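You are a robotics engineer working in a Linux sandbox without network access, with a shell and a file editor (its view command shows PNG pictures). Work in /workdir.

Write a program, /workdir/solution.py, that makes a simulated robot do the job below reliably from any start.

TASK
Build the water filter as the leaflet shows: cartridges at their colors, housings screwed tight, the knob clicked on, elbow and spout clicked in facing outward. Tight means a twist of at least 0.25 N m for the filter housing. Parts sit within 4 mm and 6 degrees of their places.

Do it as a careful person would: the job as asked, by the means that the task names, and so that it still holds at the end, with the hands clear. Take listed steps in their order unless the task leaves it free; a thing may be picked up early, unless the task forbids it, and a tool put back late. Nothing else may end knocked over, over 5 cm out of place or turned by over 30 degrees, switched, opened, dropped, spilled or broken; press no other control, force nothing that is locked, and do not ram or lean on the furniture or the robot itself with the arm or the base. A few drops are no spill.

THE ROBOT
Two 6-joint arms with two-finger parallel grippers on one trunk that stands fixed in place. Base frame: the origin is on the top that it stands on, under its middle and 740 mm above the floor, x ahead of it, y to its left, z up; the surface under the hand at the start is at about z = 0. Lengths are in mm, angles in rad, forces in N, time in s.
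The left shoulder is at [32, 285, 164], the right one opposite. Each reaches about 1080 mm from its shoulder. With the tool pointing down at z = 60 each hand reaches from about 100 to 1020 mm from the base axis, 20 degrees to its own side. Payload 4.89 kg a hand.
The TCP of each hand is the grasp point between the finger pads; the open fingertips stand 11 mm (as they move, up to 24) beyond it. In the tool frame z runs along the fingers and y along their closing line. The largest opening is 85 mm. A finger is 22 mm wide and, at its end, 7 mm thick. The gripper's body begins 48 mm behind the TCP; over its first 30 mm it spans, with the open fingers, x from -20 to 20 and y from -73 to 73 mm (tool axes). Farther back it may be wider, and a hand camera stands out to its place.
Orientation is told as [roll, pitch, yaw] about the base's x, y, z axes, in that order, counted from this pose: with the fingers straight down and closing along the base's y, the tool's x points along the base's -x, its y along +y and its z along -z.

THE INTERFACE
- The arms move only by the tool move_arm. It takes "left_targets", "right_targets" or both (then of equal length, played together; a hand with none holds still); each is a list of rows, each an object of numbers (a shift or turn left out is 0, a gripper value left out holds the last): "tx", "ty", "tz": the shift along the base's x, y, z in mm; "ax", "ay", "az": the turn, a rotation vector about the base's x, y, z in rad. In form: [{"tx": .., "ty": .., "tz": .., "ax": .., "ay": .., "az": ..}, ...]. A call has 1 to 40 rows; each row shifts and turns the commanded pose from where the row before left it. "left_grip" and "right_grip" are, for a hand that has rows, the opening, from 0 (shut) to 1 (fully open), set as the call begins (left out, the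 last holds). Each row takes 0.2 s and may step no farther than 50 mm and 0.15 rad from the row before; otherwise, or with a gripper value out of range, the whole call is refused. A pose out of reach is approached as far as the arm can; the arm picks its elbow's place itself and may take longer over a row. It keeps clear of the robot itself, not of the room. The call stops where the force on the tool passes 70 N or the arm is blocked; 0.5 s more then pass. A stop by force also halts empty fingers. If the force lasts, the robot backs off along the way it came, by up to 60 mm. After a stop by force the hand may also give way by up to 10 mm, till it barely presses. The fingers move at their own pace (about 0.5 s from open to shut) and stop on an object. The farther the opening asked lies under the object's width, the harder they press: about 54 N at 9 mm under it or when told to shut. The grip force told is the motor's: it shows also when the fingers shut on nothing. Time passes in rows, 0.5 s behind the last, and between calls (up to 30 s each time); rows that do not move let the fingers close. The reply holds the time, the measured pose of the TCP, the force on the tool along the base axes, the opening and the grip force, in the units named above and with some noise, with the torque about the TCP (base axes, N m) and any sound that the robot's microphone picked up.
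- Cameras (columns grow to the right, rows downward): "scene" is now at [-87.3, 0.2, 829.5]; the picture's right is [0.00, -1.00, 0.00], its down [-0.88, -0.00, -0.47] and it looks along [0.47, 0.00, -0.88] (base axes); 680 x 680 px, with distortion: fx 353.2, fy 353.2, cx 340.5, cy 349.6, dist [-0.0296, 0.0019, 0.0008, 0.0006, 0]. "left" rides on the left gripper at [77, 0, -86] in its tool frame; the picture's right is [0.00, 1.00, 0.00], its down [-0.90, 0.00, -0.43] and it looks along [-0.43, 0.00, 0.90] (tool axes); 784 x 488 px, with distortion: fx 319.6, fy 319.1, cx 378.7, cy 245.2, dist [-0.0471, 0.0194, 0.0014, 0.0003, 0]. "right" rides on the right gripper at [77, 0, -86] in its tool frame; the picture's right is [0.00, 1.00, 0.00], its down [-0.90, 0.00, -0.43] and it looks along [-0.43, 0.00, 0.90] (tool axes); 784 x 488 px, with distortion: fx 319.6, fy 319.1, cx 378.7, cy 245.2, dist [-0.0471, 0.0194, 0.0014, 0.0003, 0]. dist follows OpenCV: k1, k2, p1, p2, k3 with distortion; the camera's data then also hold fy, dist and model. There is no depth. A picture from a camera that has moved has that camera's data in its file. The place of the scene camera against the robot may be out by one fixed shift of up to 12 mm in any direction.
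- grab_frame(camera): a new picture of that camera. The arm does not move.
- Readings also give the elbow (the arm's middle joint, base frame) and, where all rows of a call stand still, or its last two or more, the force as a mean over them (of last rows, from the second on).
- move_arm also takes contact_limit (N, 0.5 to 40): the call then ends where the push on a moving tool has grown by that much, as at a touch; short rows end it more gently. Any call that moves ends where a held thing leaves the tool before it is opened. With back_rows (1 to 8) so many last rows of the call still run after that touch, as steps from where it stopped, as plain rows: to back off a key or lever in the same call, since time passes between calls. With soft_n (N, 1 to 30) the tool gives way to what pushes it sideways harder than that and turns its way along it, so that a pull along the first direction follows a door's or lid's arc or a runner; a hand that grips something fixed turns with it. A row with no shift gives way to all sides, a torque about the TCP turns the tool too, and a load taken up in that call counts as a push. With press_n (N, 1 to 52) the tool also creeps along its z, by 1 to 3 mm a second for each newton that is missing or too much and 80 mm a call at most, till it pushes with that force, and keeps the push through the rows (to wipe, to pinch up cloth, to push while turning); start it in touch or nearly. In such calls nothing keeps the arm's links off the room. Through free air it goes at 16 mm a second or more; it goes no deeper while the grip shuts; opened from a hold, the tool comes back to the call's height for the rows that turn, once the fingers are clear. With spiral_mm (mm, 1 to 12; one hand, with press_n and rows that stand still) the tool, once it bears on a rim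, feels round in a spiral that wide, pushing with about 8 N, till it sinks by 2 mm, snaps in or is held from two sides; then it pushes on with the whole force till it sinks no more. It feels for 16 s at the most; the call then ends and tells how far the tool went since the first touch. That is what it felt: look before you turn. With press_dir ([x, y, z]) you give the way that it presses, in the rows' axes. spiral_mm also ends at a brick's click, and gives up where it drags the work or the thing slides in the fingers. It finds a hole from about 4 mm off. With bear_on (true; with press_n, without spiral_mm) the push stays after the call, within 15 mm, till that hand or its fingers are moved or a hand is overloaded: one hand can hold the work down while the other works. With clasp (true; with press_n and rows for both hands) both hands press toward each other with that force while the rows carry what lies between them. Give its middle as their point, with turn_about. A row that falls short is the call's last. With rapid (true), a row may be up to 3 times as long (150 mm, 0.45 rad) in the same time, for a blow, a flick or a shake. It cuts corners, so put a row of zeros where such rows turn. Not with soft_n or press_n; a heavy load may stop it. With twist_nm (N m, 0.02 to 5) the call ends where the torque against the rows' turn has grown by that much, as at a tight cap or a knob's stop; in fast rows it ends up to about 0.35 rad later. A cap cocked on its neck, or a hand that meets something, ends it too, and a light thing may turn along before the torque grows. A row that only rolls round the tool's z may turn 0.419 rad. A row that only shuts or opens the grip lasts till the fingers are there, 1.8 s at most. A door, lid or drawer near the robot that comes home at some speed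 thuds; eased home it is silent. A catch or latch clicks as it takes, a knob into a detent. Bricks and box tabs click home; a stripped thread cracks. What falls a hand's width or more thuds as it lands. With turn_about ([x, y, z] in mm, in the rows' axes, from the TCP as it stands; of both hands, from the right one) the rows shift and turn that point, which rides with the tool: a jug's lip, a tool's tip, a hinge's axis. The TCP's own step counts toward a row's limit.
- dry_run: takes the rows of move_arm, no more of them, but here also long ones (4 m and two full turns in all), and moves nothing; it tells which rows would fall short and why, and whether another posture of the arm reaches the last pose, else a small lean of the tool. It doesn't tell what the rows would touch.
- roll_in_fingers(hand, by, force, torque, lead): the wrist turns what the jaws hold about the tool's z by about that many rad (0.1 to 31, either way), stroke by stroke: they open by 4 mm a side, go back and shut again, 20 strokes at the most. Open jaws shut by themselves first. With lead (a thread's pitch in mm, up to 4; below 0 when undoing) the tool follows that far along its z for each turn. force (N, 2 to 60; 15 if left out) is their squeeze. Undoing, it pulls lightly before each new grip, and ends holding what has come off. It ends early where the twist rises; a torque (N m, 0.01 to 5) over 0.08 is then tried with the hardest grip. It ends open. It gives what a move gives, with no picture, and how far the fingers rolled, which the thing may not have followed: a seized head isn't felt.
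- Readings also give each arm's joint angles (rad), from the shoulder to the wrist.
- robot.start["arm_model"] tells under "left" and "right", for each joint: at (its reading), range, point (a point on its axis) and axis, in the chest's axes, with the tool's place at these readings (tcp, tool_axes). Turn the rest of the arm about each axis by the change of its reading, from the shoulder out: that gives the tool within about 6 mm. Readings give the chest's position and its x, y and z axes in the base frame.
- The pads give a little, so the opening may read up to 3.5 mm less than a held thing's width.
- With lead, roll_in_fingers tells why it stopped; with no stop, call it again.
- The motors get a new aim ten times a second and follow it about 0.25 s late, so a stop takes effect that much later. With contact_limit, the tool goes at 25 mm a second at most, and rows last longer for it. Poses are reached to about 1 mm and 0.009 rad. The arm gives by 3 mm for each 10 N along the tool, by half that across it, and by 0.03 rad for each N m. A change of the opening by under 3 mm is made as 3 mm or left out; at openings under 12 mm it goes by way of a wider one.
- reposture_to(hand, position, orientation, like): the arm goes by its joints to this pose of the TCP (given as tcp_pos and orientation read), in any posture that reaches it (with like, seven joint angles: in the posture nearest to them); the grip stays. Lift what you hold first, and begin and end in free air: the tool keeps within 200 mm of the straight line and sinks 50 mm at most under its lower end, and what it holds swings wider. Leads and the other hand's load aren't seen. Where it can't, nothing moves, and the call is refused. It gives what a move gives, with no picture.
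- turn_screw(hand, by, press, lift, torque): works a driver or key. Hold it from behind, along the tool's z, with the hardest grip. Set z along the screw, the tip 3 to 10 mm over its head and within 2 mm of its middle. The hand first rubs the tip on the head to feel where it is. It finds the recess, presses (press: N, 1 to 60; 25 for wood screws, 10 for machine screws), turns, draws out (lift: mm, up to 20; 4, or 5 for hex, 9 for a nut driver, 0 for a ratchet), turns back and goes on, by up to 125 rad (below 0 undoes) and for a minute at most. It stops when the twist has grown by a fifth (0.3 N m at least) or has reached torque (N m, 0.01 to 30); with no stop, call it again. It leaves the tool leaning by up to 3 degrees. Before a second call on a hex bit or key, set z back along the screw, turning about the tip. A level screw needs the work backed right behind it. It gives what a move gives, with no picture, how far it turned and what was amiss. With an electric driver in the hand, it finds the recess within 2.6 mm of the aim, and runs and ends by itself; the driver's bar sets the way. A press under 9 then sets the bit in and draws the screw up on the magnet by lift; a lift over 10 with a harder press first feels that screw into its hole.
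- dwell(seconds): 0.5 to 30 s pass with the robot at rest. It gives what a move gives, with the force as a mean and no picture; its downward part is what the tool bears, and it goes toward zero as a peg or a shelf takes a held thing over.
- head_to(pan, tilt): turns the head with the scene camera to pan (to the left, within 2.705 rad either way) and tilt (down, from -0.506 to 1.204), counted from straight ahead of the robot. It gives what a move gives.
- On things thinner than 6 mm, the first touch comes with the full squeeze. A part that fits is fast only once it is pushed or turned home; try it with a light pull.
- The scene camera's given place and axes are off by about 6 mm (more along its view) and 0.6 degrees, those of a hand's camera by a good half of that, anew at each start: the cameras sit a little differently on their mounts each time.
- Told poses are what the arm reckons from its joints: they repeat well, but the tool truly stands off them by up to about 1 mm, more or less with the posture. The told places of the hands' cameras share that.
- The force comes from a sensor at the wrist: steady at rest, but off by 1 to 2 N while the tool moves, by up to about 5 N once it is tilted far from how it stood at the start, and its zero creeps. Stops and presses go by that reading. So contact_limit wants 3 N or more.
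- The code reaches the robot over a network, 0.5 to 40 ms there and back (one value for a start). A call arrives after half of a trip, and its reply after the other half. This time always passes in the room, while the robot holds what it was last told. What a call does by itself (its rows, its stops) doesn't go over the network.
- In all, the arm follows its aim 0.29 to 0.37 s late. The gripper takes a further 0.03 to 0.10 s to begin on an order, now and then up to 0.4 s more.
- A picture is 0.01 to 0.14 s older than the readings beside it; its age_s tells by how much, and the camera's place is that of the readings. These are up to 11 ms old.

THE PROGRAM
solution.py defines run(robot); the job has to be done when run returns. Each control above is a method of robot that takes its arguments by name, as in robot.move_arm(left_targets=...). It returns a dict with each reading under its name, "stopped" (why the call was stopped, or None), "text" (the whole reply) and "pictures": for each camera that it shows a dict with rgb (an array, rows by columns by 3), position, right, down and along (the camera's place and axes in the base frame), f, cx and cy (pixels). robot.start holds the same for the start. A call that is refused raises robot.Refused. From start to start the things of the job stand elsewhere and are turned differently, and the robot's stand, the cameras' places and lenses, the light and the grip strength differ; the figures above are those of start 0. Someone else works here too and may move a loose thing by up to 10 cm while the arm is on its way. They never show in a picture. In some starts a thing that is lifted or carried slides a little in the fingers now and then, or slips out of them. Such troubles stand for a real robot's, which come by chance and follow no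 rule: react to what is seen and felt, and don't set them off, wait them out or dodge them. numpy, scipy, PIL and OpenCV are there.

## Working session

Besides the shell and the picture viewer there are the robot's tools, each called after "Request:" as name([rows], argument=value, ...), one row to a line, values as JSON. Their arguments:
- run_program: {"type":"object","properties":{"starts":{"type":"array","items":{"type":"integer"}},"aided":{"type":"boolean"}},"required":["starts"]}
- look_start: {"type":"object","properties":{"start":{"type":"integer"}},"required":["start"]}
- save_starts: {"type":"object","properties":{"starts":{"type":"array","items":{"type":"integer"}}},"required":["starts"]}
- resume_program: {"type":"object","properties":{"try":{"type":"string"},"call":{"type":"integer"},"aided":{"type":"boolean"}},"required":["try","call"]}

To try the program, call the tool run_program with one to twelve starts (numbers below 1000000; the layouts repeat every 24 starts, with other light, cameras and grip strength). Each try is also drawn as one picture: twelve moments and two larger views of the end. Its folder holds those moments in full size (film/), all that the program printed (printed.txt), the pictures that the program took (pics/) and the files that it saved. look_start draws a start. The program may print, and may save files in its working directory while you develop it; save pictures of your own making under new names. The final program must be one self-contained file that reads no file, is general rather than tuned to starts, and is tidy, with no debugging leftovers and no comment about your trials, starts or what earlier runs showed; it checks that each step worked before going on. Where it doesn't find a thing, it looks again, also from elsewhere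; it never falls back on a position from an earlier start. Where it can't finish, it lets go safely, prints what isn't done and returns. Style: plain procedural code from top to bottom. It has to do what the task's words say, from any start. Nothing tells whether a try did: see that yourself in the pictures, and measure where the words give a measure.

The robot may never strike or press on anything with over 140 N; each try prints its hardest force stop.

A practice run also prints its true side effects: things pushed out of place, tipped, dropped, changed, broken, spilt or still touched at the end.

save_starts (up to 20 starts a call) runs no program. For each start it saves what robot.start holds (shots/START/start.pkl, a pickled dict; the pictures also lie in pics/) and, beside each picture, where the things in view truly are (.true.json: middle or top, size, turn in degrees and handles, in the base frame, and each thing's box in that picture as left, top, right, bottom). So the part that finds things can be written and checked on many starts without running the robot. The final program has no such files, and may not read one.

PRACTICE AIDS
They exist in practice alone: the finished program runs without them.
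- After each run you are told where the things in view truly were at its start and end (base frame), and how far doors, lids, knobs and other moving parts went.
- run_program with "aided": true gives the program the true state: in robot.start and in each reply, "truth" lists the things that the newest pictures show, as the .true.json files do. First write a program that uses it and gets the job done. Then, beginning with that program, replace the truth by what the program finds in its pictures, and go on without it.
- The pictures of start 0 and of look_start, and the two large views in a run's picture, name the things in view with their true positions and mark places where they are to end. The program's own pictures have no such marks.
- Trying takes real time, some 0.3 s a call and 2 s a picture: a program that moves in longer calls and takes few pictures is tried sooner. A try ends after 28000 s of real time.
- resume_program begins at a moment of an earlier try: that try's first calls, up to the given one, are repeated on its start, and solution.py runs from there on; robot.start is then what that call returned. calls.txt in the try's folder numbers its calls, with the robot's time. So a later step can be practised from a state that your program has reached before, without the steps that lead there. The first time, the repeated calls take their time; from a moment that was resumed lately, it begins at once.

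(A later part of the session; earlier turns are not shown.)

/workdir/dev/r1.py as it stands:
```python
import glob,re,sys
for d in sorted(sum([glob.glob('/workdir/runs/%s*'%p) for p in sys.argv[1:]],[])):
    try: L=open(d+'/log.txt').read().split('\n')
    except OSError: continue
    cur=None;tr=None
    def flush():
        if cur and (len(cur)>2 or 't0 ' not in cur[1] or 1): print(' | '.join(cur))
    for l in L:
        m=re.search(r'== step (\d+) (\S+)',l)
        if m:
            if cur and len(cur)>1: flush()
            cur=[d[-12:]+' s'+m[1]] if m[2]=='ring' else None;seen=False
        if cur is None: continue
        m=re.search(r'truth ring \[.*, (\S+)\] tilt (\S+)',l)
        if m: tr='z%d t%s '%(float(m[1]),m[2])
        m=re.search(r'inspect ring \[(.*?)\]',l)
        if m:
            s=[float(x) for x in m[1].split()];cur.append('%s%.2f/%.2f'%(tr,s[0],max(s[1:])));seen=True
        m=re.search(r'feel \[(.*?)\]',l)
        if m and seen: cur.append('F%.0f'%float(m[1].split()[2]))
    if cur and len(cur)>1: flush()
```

Request:
run_program(starts=[403,404,407,409,410,411,412,413], aided=true)

```text
start 403: the program ran to its end; ended at 1381 s after 622 calls; force stops 0; side effects: none; picture: runs/059_start403/film.png
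truly, at the start (base frame, mm): water filter base middle [307.0, 54.0, 33.0], turned 26.0 degrees; seal ring middle [84.0, -128.0, 15.0], turned -54.0 degrees; white filter cartridge middle [329.0, 319.0, 45.0], turned 71.0 degrees; seal ring middle [134.0, -196.0, 15.0], turned -54.0 degrees; seal ring middle [183.0, -264.0, 15.0], turned -54.0 degrees; green filter cartridge middle [209.0, 433.0, 45.0], turned 149.0 degrees; filter housing middle [248.0, 234.0, 28.0], turned 9.0 degrees; filter housing middle [424.0, 511.0, 28.0], turned 53.0 degrees; filter housing middle [447.0, 343.0, 28.0], turned 156.0 degrees; inlet elbow middle [590.0, -149.0, 9.0], turned -108.0 degrees; flow knob middle [434.0, -173.0, 11.0], turned 45.0 degrees; filter spout middle [444.0, -324.0, 10.0], turned 138.0 degrees; water filter leaflet middle [638.0, 130.0, 133.0], turned -92.0 degrees; spout holder middle [407.0, -275.0, 11.0], turned -89.0 degrees
truly, at the end (base frame, mm): water filter base middle [307.0, 57.0, 33.0], turned 25.0 degrees; white filter cartridge middle [217.0, 15.0, 95.0], turned 39.0 degrees; black filter cartridge middle [299.0, 53.0, 95.0], turned 106.0 degrees; green filter cartridge middle [380.0, 92.0, 95.0], turned 49.0 degrees; filter housing middle [217.0, 14.0, 92.0], turned -131.0 degrees; filter housing middle [298.0, 53.0, 92.0], turned 50.0 degrees; filter housing middle [380.0, 91.0, 92.0], turned 50.0 degrees; inlet elbow middle [153.0, -16.0, 55.0], turned 24.0 degrees; flow knob middle [456.0, 98.0, 41.0], turned -101.0 degrees; filter spout middle [461.0, 155.0, 113.0], turned 24.0 degrees
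The filter is built.

start 404: the program ran to its end; ended at 1329 s after 591 calls; force stops 0; side effects: none; picture: runs/059_start404/film.png
truly, at the start (base frame, mm): water filter base middle [304.0, 62.0, 33.0], turned 150.0 degrees; seal ring middle [146.0, -129.0, 15.0], turned -87.0 degrees; white filter cartridge middle [267.0, 253.0, 45.0], turned 73.0 degrees; seal ring middle [151.0, -214.0, 15.0], turned -87.0 degrees; seal ring middle [155.0, -298.0, 15.0], turned -87.0 degrees; green filter cartridge middle [211.0, 334.0, 45.0], turned -4.0 degrees; filter housing middle [374.0, 397.0, 28.0], turned 161.0 degrees; filter housing middle [411.0, 494.0, 28.0], turned -12.0 degrees; filter housing middle [446.0, 299.0, 28.0], turned -6.0 degrees; inlet elbow middle [318.0, -210.0, 9.0], turned -116.0 degrees; flow knob middle [321.0, -128.0, 11.0], turned -137.0 degrees; filter spout middle [578.0, -244.0, 10.0], turned 38.0 degrees; water filter leaflet middle [641.0, 90.0, 133.0], turned -90.0 degrees; spout holder middle [447.0, -245.0, 11.0], turned -90.0 degrees
truly, at the end (base frame, mm): water filter base middle [304.0, 63.0, 33.0], turned 151.0 degrees; seal ring middle [392.0, 13.0, 32.0], turned 115.0 degrees; white filter cartridge middle [392.0, 14.0, 95.0], turned 141.0 degrees; seal ring middle [312.0, 59.0, 32.0], turned 127.0 degrees; black filter cartridge middle [313.0, 59.0, 95.0], turned 175.0 degrees; green filter cartridge middle [234.0, 103.0, 95.0], turned 165.0 degrees; filter housing middle [234.0, 102.0, 92.0], turned 56.0 degrees; filter housing middle [391.0, 14.0, 92.0], turned 55.0 degrees; filter housing middle [313.0, 58.0, 92.0], turned 56.0 degrees; inlet elbow middle [453.0, -21.0, 55.0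], turned 150.0 degrees; flow knob middle [184.0, 160.0, 41.0], turned 15.0 degrees; filter spout middle [135.0, 130.0, 113.0], turned 151.0 degrees
The filter is built.

start 407: the program ran to its end; ended at 1643 s after 673 calls; force stops 0; side effects: none; picture: runs/059_start407/film.png
truly, at the start (base frame, mm): water filter base middle [280.0, 44.0, 33.0], turned 145.0 degrees; seal ring middle [249.0, -190.0, 15.0], turned -88.0 degrees; white filter cartridge middle [244.0, 251.0, 45.0], turned -92.0 degrees; seal ring middle [252.0, -274.0, 15.0], turned -88.0 degrees; seal ring middle [255.0, -358.0, 15.0], turned -88.0 degrees; green filter cartridge middle [201.0, 362.0, 45.0], turned 53.0 degrees; filter housing middle [389.0, 326.0, 28.0], turned 128.0 degrees; filter housing middle [361.0, 482.0, 28.0], turned 16.0 degrees; filter housing middle [498.0, 496.0, 28.0], turned -4.0 degrees; inlet elbow middle [530.0, -181.0, 9.0], turned 100.0 degrees; flow knob middle [313.0, -197.0, 11.0], turned 61.0 degrees; filter spout middle [456.0, -380.0, 10.0], turned 36.0 degrees; water filter leaflet middle [603.0, 92.0, 133.0], turned -84.0 degrees; spout holder middle [447.0, -245.0, 11.0], turned -90.0 degrees; seal rest middle [252.0, -274.0, 6.0], turned -88.0 degrees
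truly, at the end (base frame, mm): water filter base middle [278.0, 44.0, 33.0], turned 144.0 degrees; white filter cartridge middle [359.0, -15.0, 95.0], turned 30.0 degrees; black filter cartridge middle [286.0, 37.0, 95.0], turned -35.0 degrees; green filter cartridge middle [213.0, 89.0, 95.0], turned -152.0 degrees; filter housing middle [213.0, 90.0, 92.0], turned 49.0 degrees; filter housing middle [286.0, 38.0, 92.0], turned -12.0 degrees; filter housing middle [360.0, -15.0, 92.0], turned 49.0 degrees; inlet elbow middle [417.0, -56.0, 55.0], turned 144.0 degrees; flow knob middle [170.0, 153.0, 41.0], turned 0.0 degrees; filter spout middle [118.0, 129.0, 113.0], turned 145.0 degrees
Trouble: the housing is not where it was.
The filter is built.

start 409: the program ran to its end; ended at 1313 s after 587 calls; force stops 0; side effects: none; picture: runs/059_start409/film.png
truly, at the start (base frame, mm): water filter base middle [225.0, -66.0, 33.0], turned -51.0 degrees; seal ring middle [380.0, -346.0, 15.0], turned -103.0 degrees; white filter cartridge middle [252.0, 150.0, 45.0], turned 98.0 degrees; seal ring middle [361.0, -429.0, 15.0], turned -103.0 degrees; black filter cartridge middle [272.0, 388.0, 45.0], turned 56.0 degrees; green filter cartridge middle [180.0, 257.0, 45.0], turned 106.0 degrees; filter housing middle [348.0, 190.0, 28.0], turned 34.0 degrees; filter housing middle [265.0, 307.0, 57.0], turned -88.0 degrees; filter housing middle [475.0, 203.0, 28.0], turned 163.0 degrees; inlet elbow middle [521.0, -333.0, 9.0], turned -36.0 degrees; flow knob middle [421.0, -146.0, 11.0], turned -156.0 degrees; filter spout middle [509.0, -489.0, 10.0], turned 28.0 degrees; spout holder middle [488.0, -405.0, 11.0], turned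 -59.0 degrees; seal rest middle [361.0, -429.0, 6.0], turned -103.0 degrees; water filter leaflet middle [616.0, -99.0, 133.0], turned -88.0 degrees
truly, at the end (base frame, mm): water filter base middle [222.0, -67.0, 33.0], turned -51.0 degrees; white filter cartridge middle [159.0, 10.0, 95.0], turned 138.0 degrees; black filter cartridge middle [215.0, -60.0, 95.0], turned 17.0 degrees; green filter cartridge middle [272.0, -129.0, 95.0], turned 46.0 degrees; filter housing middle [272.0, -130.0, 92.0], turned -144.0 degrees; filter housing middle [159.0, 11.0, 92.0], turned -147.0 degrees; filter housing middle [216.0, -59.0, 92.0], turned -24.0 degrees; inlet elbow middle [115.0, 66.0, 55.0], turned -51.0 degrees; flow knob middle [297.0, -202.0, 41.0], turned -140.0 degrees; filter spout middle [353.0, -193.0, 113.0], turned -52.0 degrees
The filter is built.

start 410: the program ran to its end; ended at 1387 s after 606 calls; force stops 0; side effects: none; picture: runs/059_start410/film.png
truly, at the start (base frame, mm): water filter base middle [316.0, 82.0, 33.0], turned -48.0 degrees; seal ring middle [178.0, -195.0, 15.0], turned -67.0 degrees; white filter cartridge middle [180.0, 347.0, 45.0], turned -129.0 degrees; seal ring middle [211.0, -273.0, 15.0], turned -67.0 degrees; seal ring middle [244.0, -350.0, 15.0], turned -67.0 degrees; green filter cartridge middle [297.0, 487.0, 45.0], turned 95.0 degrees; filter housing middle [344.0, 357.0, 57.0], turned -63.0 degrees; filter housing middle [476.0, 509.0, 28.0], turned 177.0 degrees; filter housing middle [479.0, 339.0, 28.0], turned -11.0 degrees; inlet elbow middle [430.0, -142.0, 9.0], turned 87.0 degrees; flow knob middle [341.0, -228.0, 11.0], turned 8.0 degrees; filter spout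 middle [432.0, -405.0, 10.0], turned -46.0 degrees; water filter leaflet middle [627.0, 50.0, 133.0], turned -94.0 degrees; spout holder middle [447.0, -245.0, 11.0], turned -90.0 degrees
truly, at the end (base frame, mm): water filter base middle [313.0, 82.0, 33.0], turned -48.0 degrees; seal ring middle [247.0, 155.0, 32.0], turned 82.0 degrees; white filter cartridge middle [246.0, 155.0, 95.0], turned 80.0 degrees; black filter cartridge middle [307.0, 88.0, 95.0], turned -110.0 degrees; green filter cartridge middle [367.0, 21.0, 95.0], turned -119.0 degrees; filter housing middle [246.0, 156.0, 92.0], turned -51.0 degrees; filter housing middle [307.0, 89.0, 92.0], turned 36.0 degrees; filter housing middle [367.0, 22.0, 92.0], turned 21.0 degrees; inlet elbow middle [199.0, 209.0, 55.0], turned -49.0 degrees; flow knob middle [396.0, -49.0, 41.0], turned -54.0 degrees; filter spout middle [452.0, -36.0, 113.0], turned -49.0 degrees
The filter is built.

start 411: the program ran to its end; ended at 1394 s after 621 calls; force stops 0; side effects: none; picture: runs/059_start411/film.png
truly, at the start (base frame, mm): water filter base middle [310.0, -39.0, 33.0], turned -13.0 degrees; seal ring middle [255.0, -232.0, 15.0], turned -109.0 degrees; white filter cartridge middle [350.0, 123.0, 45.0], turned 75.0 degrees; seal ring middle [227.0, -312.0, 15.0], turned -109.0 degrees; black filter cartridge middle [192.0, 443.0, 45.0], turned -20.0 degrees; seal ring middle [199.0, -391.0, 15.0], turned -109.0 degrees; green filter cartridge middle [249.0, 273.0, 45.0], turned 140.0 degrees; filter housing middle [446.0, 92.0, 28.0], turned -64.0 degrees; filter housing middle [488.0, 393.0, 28.0], turned 79.0 degrees; filter housing middle [374.0, 264.0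, 28.0], turned -54.0 degrees; inlet elbow middle [391.0, -194.0, 9.0], turned 168.0 degrees; flow knob middle [330.0, -304.0, 11.0], turned -8.0 degrees; filter spout middle [396.0, -334.0, 10.0], turned 4.0 degrees; spout holder middle [432.0, -288.0, 11.0], turned -70.0 degrees; water filter leaflet middle [627.0, -35.0, 133.0], turned -89.0 degrees; seal rest middle [227.0, -312.0, 6.0], turned -109.0 degrees
truly, at the end (base frame, mm): water filter base middle [309.0, -37.0, 33.0], turned -13.0 degrees; seal ring middle [212.0, -15.0, 32.0], turned -166.0 degrees; white filter cartridge middle [211.0, -14.0, 95.0], turned -141.0 degrees; black filter cartridge middle [298.0, -35.0, 95.0], turned -32.0 degrees; green filter cartridge middle [387.0, -54.0, 95.0], turned 87.0 degrees; filter housing middle [387.0, -55.0, 92.0], turned 176.0 degrees; filter housing middle [212.0, -14.0, 92.0], turned 26.0 degrees; filter housing middle [299.0, -35.0, 92.0], turned 11.0 degrees; inlet elbow middle [142.0, 2.0, 55.0], turned -12.0 degrees; flow knob middle [451.0, -97.0, 41.0], turned 92.0 degrees; filter spout middle [490.0, -54.0, 113.0], turned -13.0 degrees
The filter is built.

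start 412: the program ran to its end; ended at 1717 s after 750 calls; force stops 0; side effects: none; picture: runs/059_start412/film.png
truly, at the start (base frame, mm): water filter base middle [318.0, -22.0, 33.0], turned 46.0 degrees; seal ring middle [190.0, -253.0, 15.0], turned -87.0 degrees; white filter cartridge middle [150.0, 189.0, 45.0], turned -122.0 degrees; seal ring middle [194.0, -337.0, 15.0], turned -87.0 degrees; black filter cartridge middle [207.0, 352.0, 45.0], turned 124.0 degrees; green filter cartridge middle [185.0, 259.0, 45.0], turned 57.0 degrees; filter housing middle [418.0, 239.0, 28.0], turned 116.0 degrees; filter housing middle [387.0, 423.0, 28.0], turned 45.0 degrees; filter housing middle [562.0, 332.0, 28.0], turned 36.0 degrees; inlet elbow middle [342.0, -250.0, 9.0], turned 54.0 degrees; flow knob middle [310.0, -345.0, 11.0], turned -13.0 degrees; filter spout middle [585.0, -439.0, 10.0], turned 87.0 degrees; water filter leaflet middle [635.0, -31.0, 133.0], turned -92.0 degrees; spout holder middle [447.0, -345.0, 11.0], turned -90.0 degrees
truly, at the end (base frame, mm): water filter base middle [316.0, -21.0, 33.0], turned 46.0 degrees; white filter cartridge middle [247.0, -93.0, 95.0], turned 168.0 degrees; black filter cartridge middle [309.0, -29.0, 95.0], turned 151.0 degrees; seal ring middle [372.0, 38.0, 32.0], turned -104.0 degrees; green filter cartridge middle [372.0, 38.0, 95.0], turned -27.0 degrees; filter housing middle [247.0, -93.0, 92.0], turned 130.0 degrees; filter housing middle [309.0, -28.0, 92.0], turned 64.0 degrees; filter housing middle [371.0, 37.0, 92.0], turned 41.0 degrees; inlet elbow middle [198.0, -144.0, 55.0], turned 46.0 degrees; flow knob middle [440.0, 71.0, 41.0], turned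 -107.0 degrees; filter spout middle [424.0, 126.0, 113.0], turned 46.0 degrees
Trouble: the spout does not come up.
Trouble: the ring has slipped out.
Trouble: the fingers missed the knob.
The filter is built.

start 413: the program ran to its end; ended at 1913 s after 764 calls; force stops 0; side effects: none; picture: runs/059_start413/film.png
truly, at the start (base frame, mm): water filter base middle [230.0, 174.0, 33.0], turned -15.0 degrees; seal ring middle [154.0, -95.0, 15.0], turned -62.0 degrees; white filter cartridge middle [190.0, 339.0, 45.0], turned 64.0 degrees; seal ring middle [194.0, -169.0, 15.0], turned -62.0 degrees; seal ring middle [233.0, -244.0, 15.0], turned -62.0 degrees; green filter cartridge middle [263.0, 506.0, 45.0], turned -148.0 degrees; filter housing middle [360.0, 338.0, 57.0], turned -63.0 degrees; filter housing middle [471.0, 468.0, 28.0], turned -5.0 degrees; filter housing middle [512.0, 375.0, 28.0], turned -1.0 degrees; inlet elbow middle [425.0, -94.0, 9.0], turned -91.0 degrees; flow knob middle [294.0, -102.0, 11.0], turned -180.0 degrees; filter spout middle [598.0, -242.0, 10.0], turned 48.0 degrees; water filter leaflet middle [636.0, 103.0, 133.0], turned -89.0 degrees; spout holder middle [447.0, -245.0, 11.0], turned -90.0 degrees; seal rest middle [194.0, -169.0, 6.0], turned -62.0 degrees
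truly, at the end (base frame, mm): water filter base middle [228.0, 174.0, 33.0], turned -15.0 degrees; white filter cartridge middle [132.0, 200.0, 95.0], turned 99.0 degrees; black filter cartridge middle [219.0, 177.0, 95.0], turned 179.0 degrees; green filter cartridge middle [305.0, 153.0, 95.0], turned -101.0 degrees; filter housing middle [131.0, 200.0, 92.0], turned 136.0 degrees; filter housing middle [218.0, 177.0, 92.0], turned -81.0 degrees; filter housing middle [305.0, 153.0, 92.0], turned -118.0 degrees; inlet elbow middle [63.0, 219.0, 55.0], turned -15.0 degrees; flow knob middle [368.0, 109.0, 41.0], turned 104.0 degrees; filter spout middle [408.0, 149.0, 113.0], turned -16.0 degrees
Trouble: the fingers missed the housing.
Trouble: the housing is not where it was.
Trouble: the right arm was stopped on its way.
The filter is built.
```

```bash
cd /workdir; cat dev/sum.sh; sh dev/sum.sh 059 200; python3 dev/r1.py 059 | sed -E 's/ [0-9.]+\/[0-9.]+//g'
```

```text
# usage: sum.sh RUN
for d in /workdir/runs/$1_start*; do echo "--- $(basename $d): $(tail -1 $d/printed.txt)"; grep -E "DROP|clear up|count in|no way|BASE|TROUBLE|shift|drag|survey \['|HEARD" $d/log.txt | grep -v "snap" | cut -c1-${2:-110}; done
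--- 059_start403: The filter is built.
  33 shift elbow -inf
  48 shift spout 2.139087483598082
--- 059_start404: The filter is built.
  33 shift spout -inf
--- 059_start407: The filter is built.
  33 shift elbow -inf
  48 shift spout -inf
 365 TROUBLE RuntimeError('the housing is not where it was') | None [468.1 512.2  95.8]
--- 059_start409: The filter is built.
  33 shift elbow -inf
--- 059_start410: The filter is built.
  33 shift elbow 4.2100049336288095
--- 059_start411: The filter is built.
  33 shift housing -inf
 282   BASE searched False [ 1.14  0.16 -0.13 -0.25 -0.21 -2.06]
--- 059_start412: The filter is built.
  33 shift spout -inf
  42 TROUBLE RuntimeError('the spout does not come up') | stopped in row 6 (right hand): the held thing left the tool; the commanded pose is now the measured one [ 559.5 -465.8   54.1]
  74 shift spout -inf
 204 TROUBLE RuntimeError('the ring has slipped out') | None [283.5 -18.  165.5]
 232 count in ring
 250 drag left [ 196.47 -421.17   12.05] [-3.71 74.91  0.  ] [-0.19 -0.14 -0.97]
 647 TROUBLE RuntimeError('the fingers missed the knob') | None [ 312.3 -341.7   28.5]
--- 059_start413: The filter is built.
  33 shift black cartridge -inf
  51 shift housing -inf
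  59 TROUBLE RuntimeError('the fingers missed the housing') | None [514.3 465.   33.9]
  92 shift housing -inf
 110 shift housing -inf
 132 TROUBLE RuntimeError('the housing is not where it was') | None [343.8 -92.3  90.4]
 231 TROUBLE RuntimeError('the right arm was stopped on its way') | stopped in row 27 (right hand): the held thing left the tool; the commanded pose is now the measured one [141.5 178.6 134.6]
059_start403 s1 | z33 t0
059_start403 s2 | z42 t16 | z42 t16 | F-0 | z33 t0
059_start403 s3 | z33 t0
059_start404 s1 | z33 t0
059_start404 s2 | z33 t0
059_start404 s3 | z33 t0
059_start407 s1 | z33 t0
059_start407 s2 | z33 t0
059_start407 s3 | z33 t0
059_start409 s1 | z33 t0
059_start409 s2 | z33 t0
059_start409 s3 | z33 t0
059_start410 s1 | z33 t0
059_start410 s2 | z33 t0
059_start410 s3 | z43 t17 | z43 t17 | F-0 | z33 t0
059_start411 s1 | z42 t18 | z42 t18 | F-0 | F0 | z33 t0
059_start411 s2 | z33 t0
059_start411 s3 | z33 t0
059_start412 s1 | z33 t0
059_start412 s2 | z44 t26 | z44 t26 | F0 | F-0 | z33 t0
059_start412 s3 | z33 t0
059_start413 s1 | None0.86/0.86
059_start413 s2 | z33 t0
059_start413 s3 | z33 t0
```

```bash
cd /workdir && awk '$1>=180 && $1<=300' runs/059_start412/log.txt | grep -vE "locate|in hand" | cut -c1-200 | head -70; echo; awk '$1>=215 && $1<=300' runs/059_start413/log.txt | cut -c1-200 | head -70
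```

```text
 183   feel [0.15 0.18 2.49] [0.9, 0.0, 0.8] stopped in row 31 (left hand): the force
 185   closed ring 7.2 55.3
 186   feel [0.26 0.58 0.29] [0.3, -0.2, -0.9] 
 188       truth ring [250.0, -94.0, 33.0] tilt 0 yaw -19.0
 188   base 374 612.0 [-0.01  0.07  0.21  0.42 -0.58  1.67]
 188   held [0.72 0.72 0.7 ] 0 [-0.13 -0.14 -0.94 -0.07 -0.01 -0.01]
 188   line up [  0.63  -1.38 -36.51]
 193       truth ring [250.0, -94.0, 33.0] tilt 0 yaw -19.0
 193   base 391 615.0 [-0.21 -0.19  0.29  0.33 -0.43 -0.19]
 193   held [0.72 0.73 0.69] 0 [ 0.55  0.18 -0.3  -0.05  0.03  1.61]
 193   line up [ 0.81  0.45 -0.48]
 197   feel [-0.32  0.25  0.47] [0.5, -0.3, 0.2] stopped in row 13 (left hand): the held 
 198       truth ring [250.0, -94.0, 33.0] tilt 0 yaw -19.0
 198   base 348 532.0 [-0.02 -0.05  0.2   0.28 -0.37 -0.63]
 198   held [0.11 0.27 0.25] 1 [-0.8  -0.73 20.87 -0.3  -0.46  0.36]
 198   line up [ 1.53 -0.06 20.26]
 201       truth ring [250.0, -94.0, 33.0] tilt 0 yaw -19.0
 201   base 359 551.0 [ 0.14  0.24  0.2   0.6  -0.37  0.26]
 201   held [0.13 0.3  0.43] 2 [-13.75  -0.07  25.57  -0.14  12.93  -0.09]
 203       truth ring [250.0, -94.0, 33.0] tilt 0 yaw -19.0
 203   base 373 567.0 [-0.13 -0.06  0.3   0.39 -0.26 -0.04]
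 203   held [0.29 0.43 0.42] 1 [ 1.71 -0.05 -9.79 -0.5   0.08  0.23]
 204 TROUBLE RuntimeError('the ring has slipped out') | None [283.5 -18.  165.5]
 207   still base [314.92 -23.85  40.35] 0.79 0.52 0.3
 207   still leaflet [612.35 -30.02 133.05] 0.91 0.76 1.1
 207   still holder [ 445.9  -344.17   10.94] 0.91 0.64 3.6
 207   still rest [ 192.76 -337.2     5.98] 0.94 0.59 1.8
 207   still housing [417.1  238.97  27.26] 0.83 0.56 1.0
 207   still housing [385.79 422.31  27.36] 0.42 0.38 1.7
 207   still housing [561.37 331.66  27.36] 0.32 0.43 1.9
 207   still green cartridge [184.18 258.17  45.04] 0.29 0.55 11.6
 207   still black cartridge [205.71 351.89  45.05] 0.57 0.76 7.7
 207   still white cartridge [148.62 190.66  45.05] 0.92 0.85 7.8
 207   still ring [ 196.72 -421.17   14.51] 0.86 0.71 2.3
 207   still knob [ 309.11 -344.51   11.01] 0.46 0.7 2.6
 207   found ring False [310.63 -28.78  34.8 ] (np.float64(0.5374653082123999), np.float64(275.306640625)) 0.5517241379310345
 207   found spout False [ 420.91 -141.57    9.94] (np.float64(0.7160092311236558), np.float64(819.244384765625)) 0.44435187231136275
 209       truth ring [250.0, -94.0, 33.0] tilt 0 yaw -19.0
 211       truth ring [250.0, -94.0, 33.0] tilt 0 yaw -19.0
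 213       truth ring [250.0, -94.0, 33.0] tilt 0 yaw -19.0
 216       truth ring [250.0, -94.0, 33.0] tilt 0 yaw -19.0
 218       truth ring [250.0, -94.0, 33.0] tilt 0 yaw -19.0
 220       truth ring [250.0, -94.0, 33.0] tilt 0 yaw -19.0
 220   still base [314.57 -23.87  40.35] 0.75 0.67 0.4
 220   still leaflet [612.04 -30.47 133.06] 0.87 0.88 1.1
 220   still holder [ 446.79 -347.66   10.94] 0.87 0.64 3.2
 220   still rest [ 191.97 -338.85    5.97] 0.86 0.69 2.1
 220   still housing [416.31 239.57  27.26] 0.77 0.57 1.0
 220   still housing [384.58 421.82  27.36] 0.62 0.58 1.6
 220   still housing [559.81 330.91  27.36] 0.61 0.53 1.7
 220   still green cartridge [183.06 259.42  45.04] 0.33 0.63 5.9
 220   still black cartridge [205.12 353.81  45.05] 0.65 0.7 2.0
 220   still white cartridge [148.94 191.11  45.05] 0.26 0.43 2.5
 220   still ring [ 195.4  -423.1    14.51] 0.9 0.68 2.1
 220   still knob [ 308.57 -347.08   11.01] 0.51 0.64 3.8
 220   found ring True [310.32 -28.89  38.32] (np.float64(0.6173987306788356), np.float64(409.9910888671875)) 0.625823974609375
 220   found spout False [ 419.71 -139.61    9.95] (np.float64(0.7011898844096188), np.float64(3373.028045654297)) 0.4545744061470032
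 222       truth ring [250.0, -94.0, 33.0] tilt 0 yaw -19.0
 224       truth ring [250.0, -94.0, 33.0] tilt 0 yaw -19.0
 226       truth ring [250.0, -94.0, 33.0] tilt 0 yaw -19.0
 228       truth ring [250.0, -94.0, 33.0] tilt 0 yaw -19.0
 230       truth ring [250.0, -94.0, 33.0] tilt 0 yaw -19.0
 232       truth ring [250.0, -94.0, 33.0] tilt 0 yaw -19.0
 232   still base [314.88 -23.57  40.34] 0.78 0.65 0.5
 232   still leaflet [612.65 -30.16 133.05] 0.86 0.97 0.2
 232   still holder [ 446.08 -344.59   10.95] 0.88 0.75 0.4
 232   still rest [ 192.55 -336.85    6.02] 0.86 0.69 0.2
 232   still housing [416.98 238.97  27.27] 0.72 0.53 0.3
 232   still housing [385.88 422.12  27.35] 0.62 0.58 0.0
 232   still housing [561.4  331.37  27.35] 0.61 0.52 0.1

 218       truth elbow [65.0, 219.0, 55.0] tilt 0 yaw -15.0
 218   base 213 312.0 [-0.03  0.27  0.06 -0.08  0.09 -0.62]
 218   inspect elbow [0.5  0.43] [-0.17  0.21 -0.21  0.38  0.14  0.61] [ 1.08 -0.67  1.56 -1.1  -0.41  7.52]
 218 == step 1 ring 622.5
 218 fetch ring right [ 233.1  -243.88   12.06] lie [ 0. -0. -1.] merit 8.4
 221       truth elbow [65.0, 219.0, 55.0] tilt 0 yaw -15.0
 222   base 335 547.0 [-0.33  0.01  0.54  0.06 -0.39  1.45]
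 222   locate ring True 0.85 1256 0.8
 227   feel [-0.03  0.47  3.17] [0.0, 0.0, 1.4] stopped in row 27 (right hand): the forc
 229   closed ring 7.2 52.6
 230   feel [-0.43 -0.63  0.37] [-0.5, 0.5, 0.7] 
 231 TROUBLE RuntimeError('the right arm was stopped on its way') | stopped in row 27 (right hand): the held thing left the tool; the commanded pose is now the measured one [141.5 178.6 134.6]
 234   still base [226.15 174.74  40.59] 0.84 0.59 0.2
 234   still leaflet [614.27 102.87 133.05] 0.91 0.79 2.0
 234   still holder [ 446.92 -244.92   10.94] 0.91 0.66 2.8
 234   still rest [ 193.74 -169.44    6.05] 0.92 0.76 1.8
 234   still housing [359.8  338.38  56.75] 0.72 0.49 2.1
 234   still green cartridge [262.94 506.37  44.86] 0.26 0.41 2.0
 234   still white cartridge [189.39 339.08  44.98] 0.92 0.79 0.2
 234   still ring [153.79 -95.08  14.57] 0.89 0.76 1.4
 234   still ring [ 193.35 -169.44   14.57] 0.9 0.78 1.4
 234   still knob [ 294.21 -102.05   11.03] 0.41 0.67 1.6
 234   still spout [ 597.64 -241.8     9.99] 0.69 0.5 2.5
 234   still black cartridge [ 320.77 -379.61   44.85] 0.62 0.75 6.1
 234   still housing [244.71  34.33  27.29] 0.74 0.59 0.8
 234   still housing [ 462.39 -440.03   27.21] 0.7 0.71 4.2
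 234   found ring True [171.27 154.13  42.82] (np.float64(0.6026846486432196), np.float64(294.33514404296875)) 0.7402597402597403
 236       truth elbow [65.0, 219.0, 55.0] tilt 0 yaw -15.0
 238       truth elbow [65.0, 219.0, 55.0] tilt 0 yaw -15.0
 240       truth elbow [65.0, 219.0, 55.0] tilt 0 yaw -15.0
 243       truth elbow [65.0, 219.0, 55.0] tilt 0 yaw -15.0
 245       truth elbow [65.0, 219.0, 55.0] tilt 0 yaw -15.0
 247       truth elbow [65.0, 219.0, 55.0] tilt 0 yaw -15.0
 247   still base [226.04 174.56  40.59] 0.69 0.73 0.7
 247   still leaflet [614.05 101.68 133.06] 0.87 0.91 2.1
 247   still holder [ 448.22 -247.43   10.94] 0.88 0.69 2.8
 247   still rest [ 193.76 -171.23    6.05] 0.86 0.91 1.5
 247   still housing [360.03 338.6   56.75] 0.67 0.51 0.9
 247   still green cartridge [264.29 507.49  44.86] 0.44 0.58 2.4
 247   still white cartridge [189.5  339.28  44.98] 0.64 0.5 1.2
 247   still ring [152.5  -95.62  14.57] 0.9 0.75 1.9
 247   still ring [ 192.81 -170.74   14.57] 0.92 0.66 1.4
 247   still knob [ 293.69 -103.61   11.03] 0.47 0.75 1.3
 247   still spout [ 598.91 -244.39    9.99] 0.7 0.48 2.2
 247   still black cartridge [ 321.52 -382.76   44.85] 0.58 0.7 6.0
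 247   still housing [244.82  33.6   27.29] 0.59 0.65 0.3
 247   still housing [ 463.84 -444.16   27.21] 0.64 0.49 4.3
 247   found ring True [175.27 155.83  29.25] (np.float64(0.6394405018269425), np.float64(619.59375)) 0.7413793103448276
 249       truth elbow [65.0, 219.0, 55.0] tilt 0 yaw -15.0
 251       truth elbow [65.0, 219.0, 55.0] tilt 0 yaw -15.0
 253       truth elbow [65.0, 219.0, 55.0] tilt 0 yaw -15.0
 253   still base [226.73 174.68  40.56] 0.77 0.71 0.5
 253   still leaflet [614.18 102.93 133.07] 0.87 0.91 0.0
 253   still holder [ 447.02 -244.9    10.93] 0.88 0.69 0.0
 253   still rest [ 193.96 -169.73    6.06] 0.87 0.87 0.0
 253   still housing [359.83 338.35  56.78] 0.71 0.55 0.5
 253   still green cartridge [263.05 506.27  44.85] 0.45 0.61 1.7
 253   still white cartridge [189.32 338.37  44.99] 0.84 0.69 5.8
 253   still ring [153.84 -94.28  14.58] 0.89 0.76 1.1
 253   still ring [ 193.53 -169.51   14.59] 0.91 0.69 8.2
 253   still knob [ 294.24 -102.46   11.03] 0.56 0.74 0.7
 253   still spout [ 597.63 -242.01   10.  ] 0.67 0.52 0.3
 253   still black cartridge [ 320.98 -379.47   44.84] 0.58 0.7 0.1
 253   still housing [244.9   33.71  27.29] 0.64 0.61 0.7
 253   still housing [ 462.24 -440.01   27.22] 0.64 0.48 0.0
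 253   found ring True [175.15 155.8   31.55] (np.float64(0.8346013312675227), np.float64(3318.7186279296875)) 0.8004164922805059
 253 survey [] [('ring', array([175., 156.,  29.]), np.float64(0.99), np.True_)]
 253 put aside ring
 253 fetch ring left [175.16 155.81  29.05] lie [ 0. -0. -1.] merit 6.0
 256       truth elbow [65.0, 219.0, 55.0] tilt 0 yaw -15.0
```

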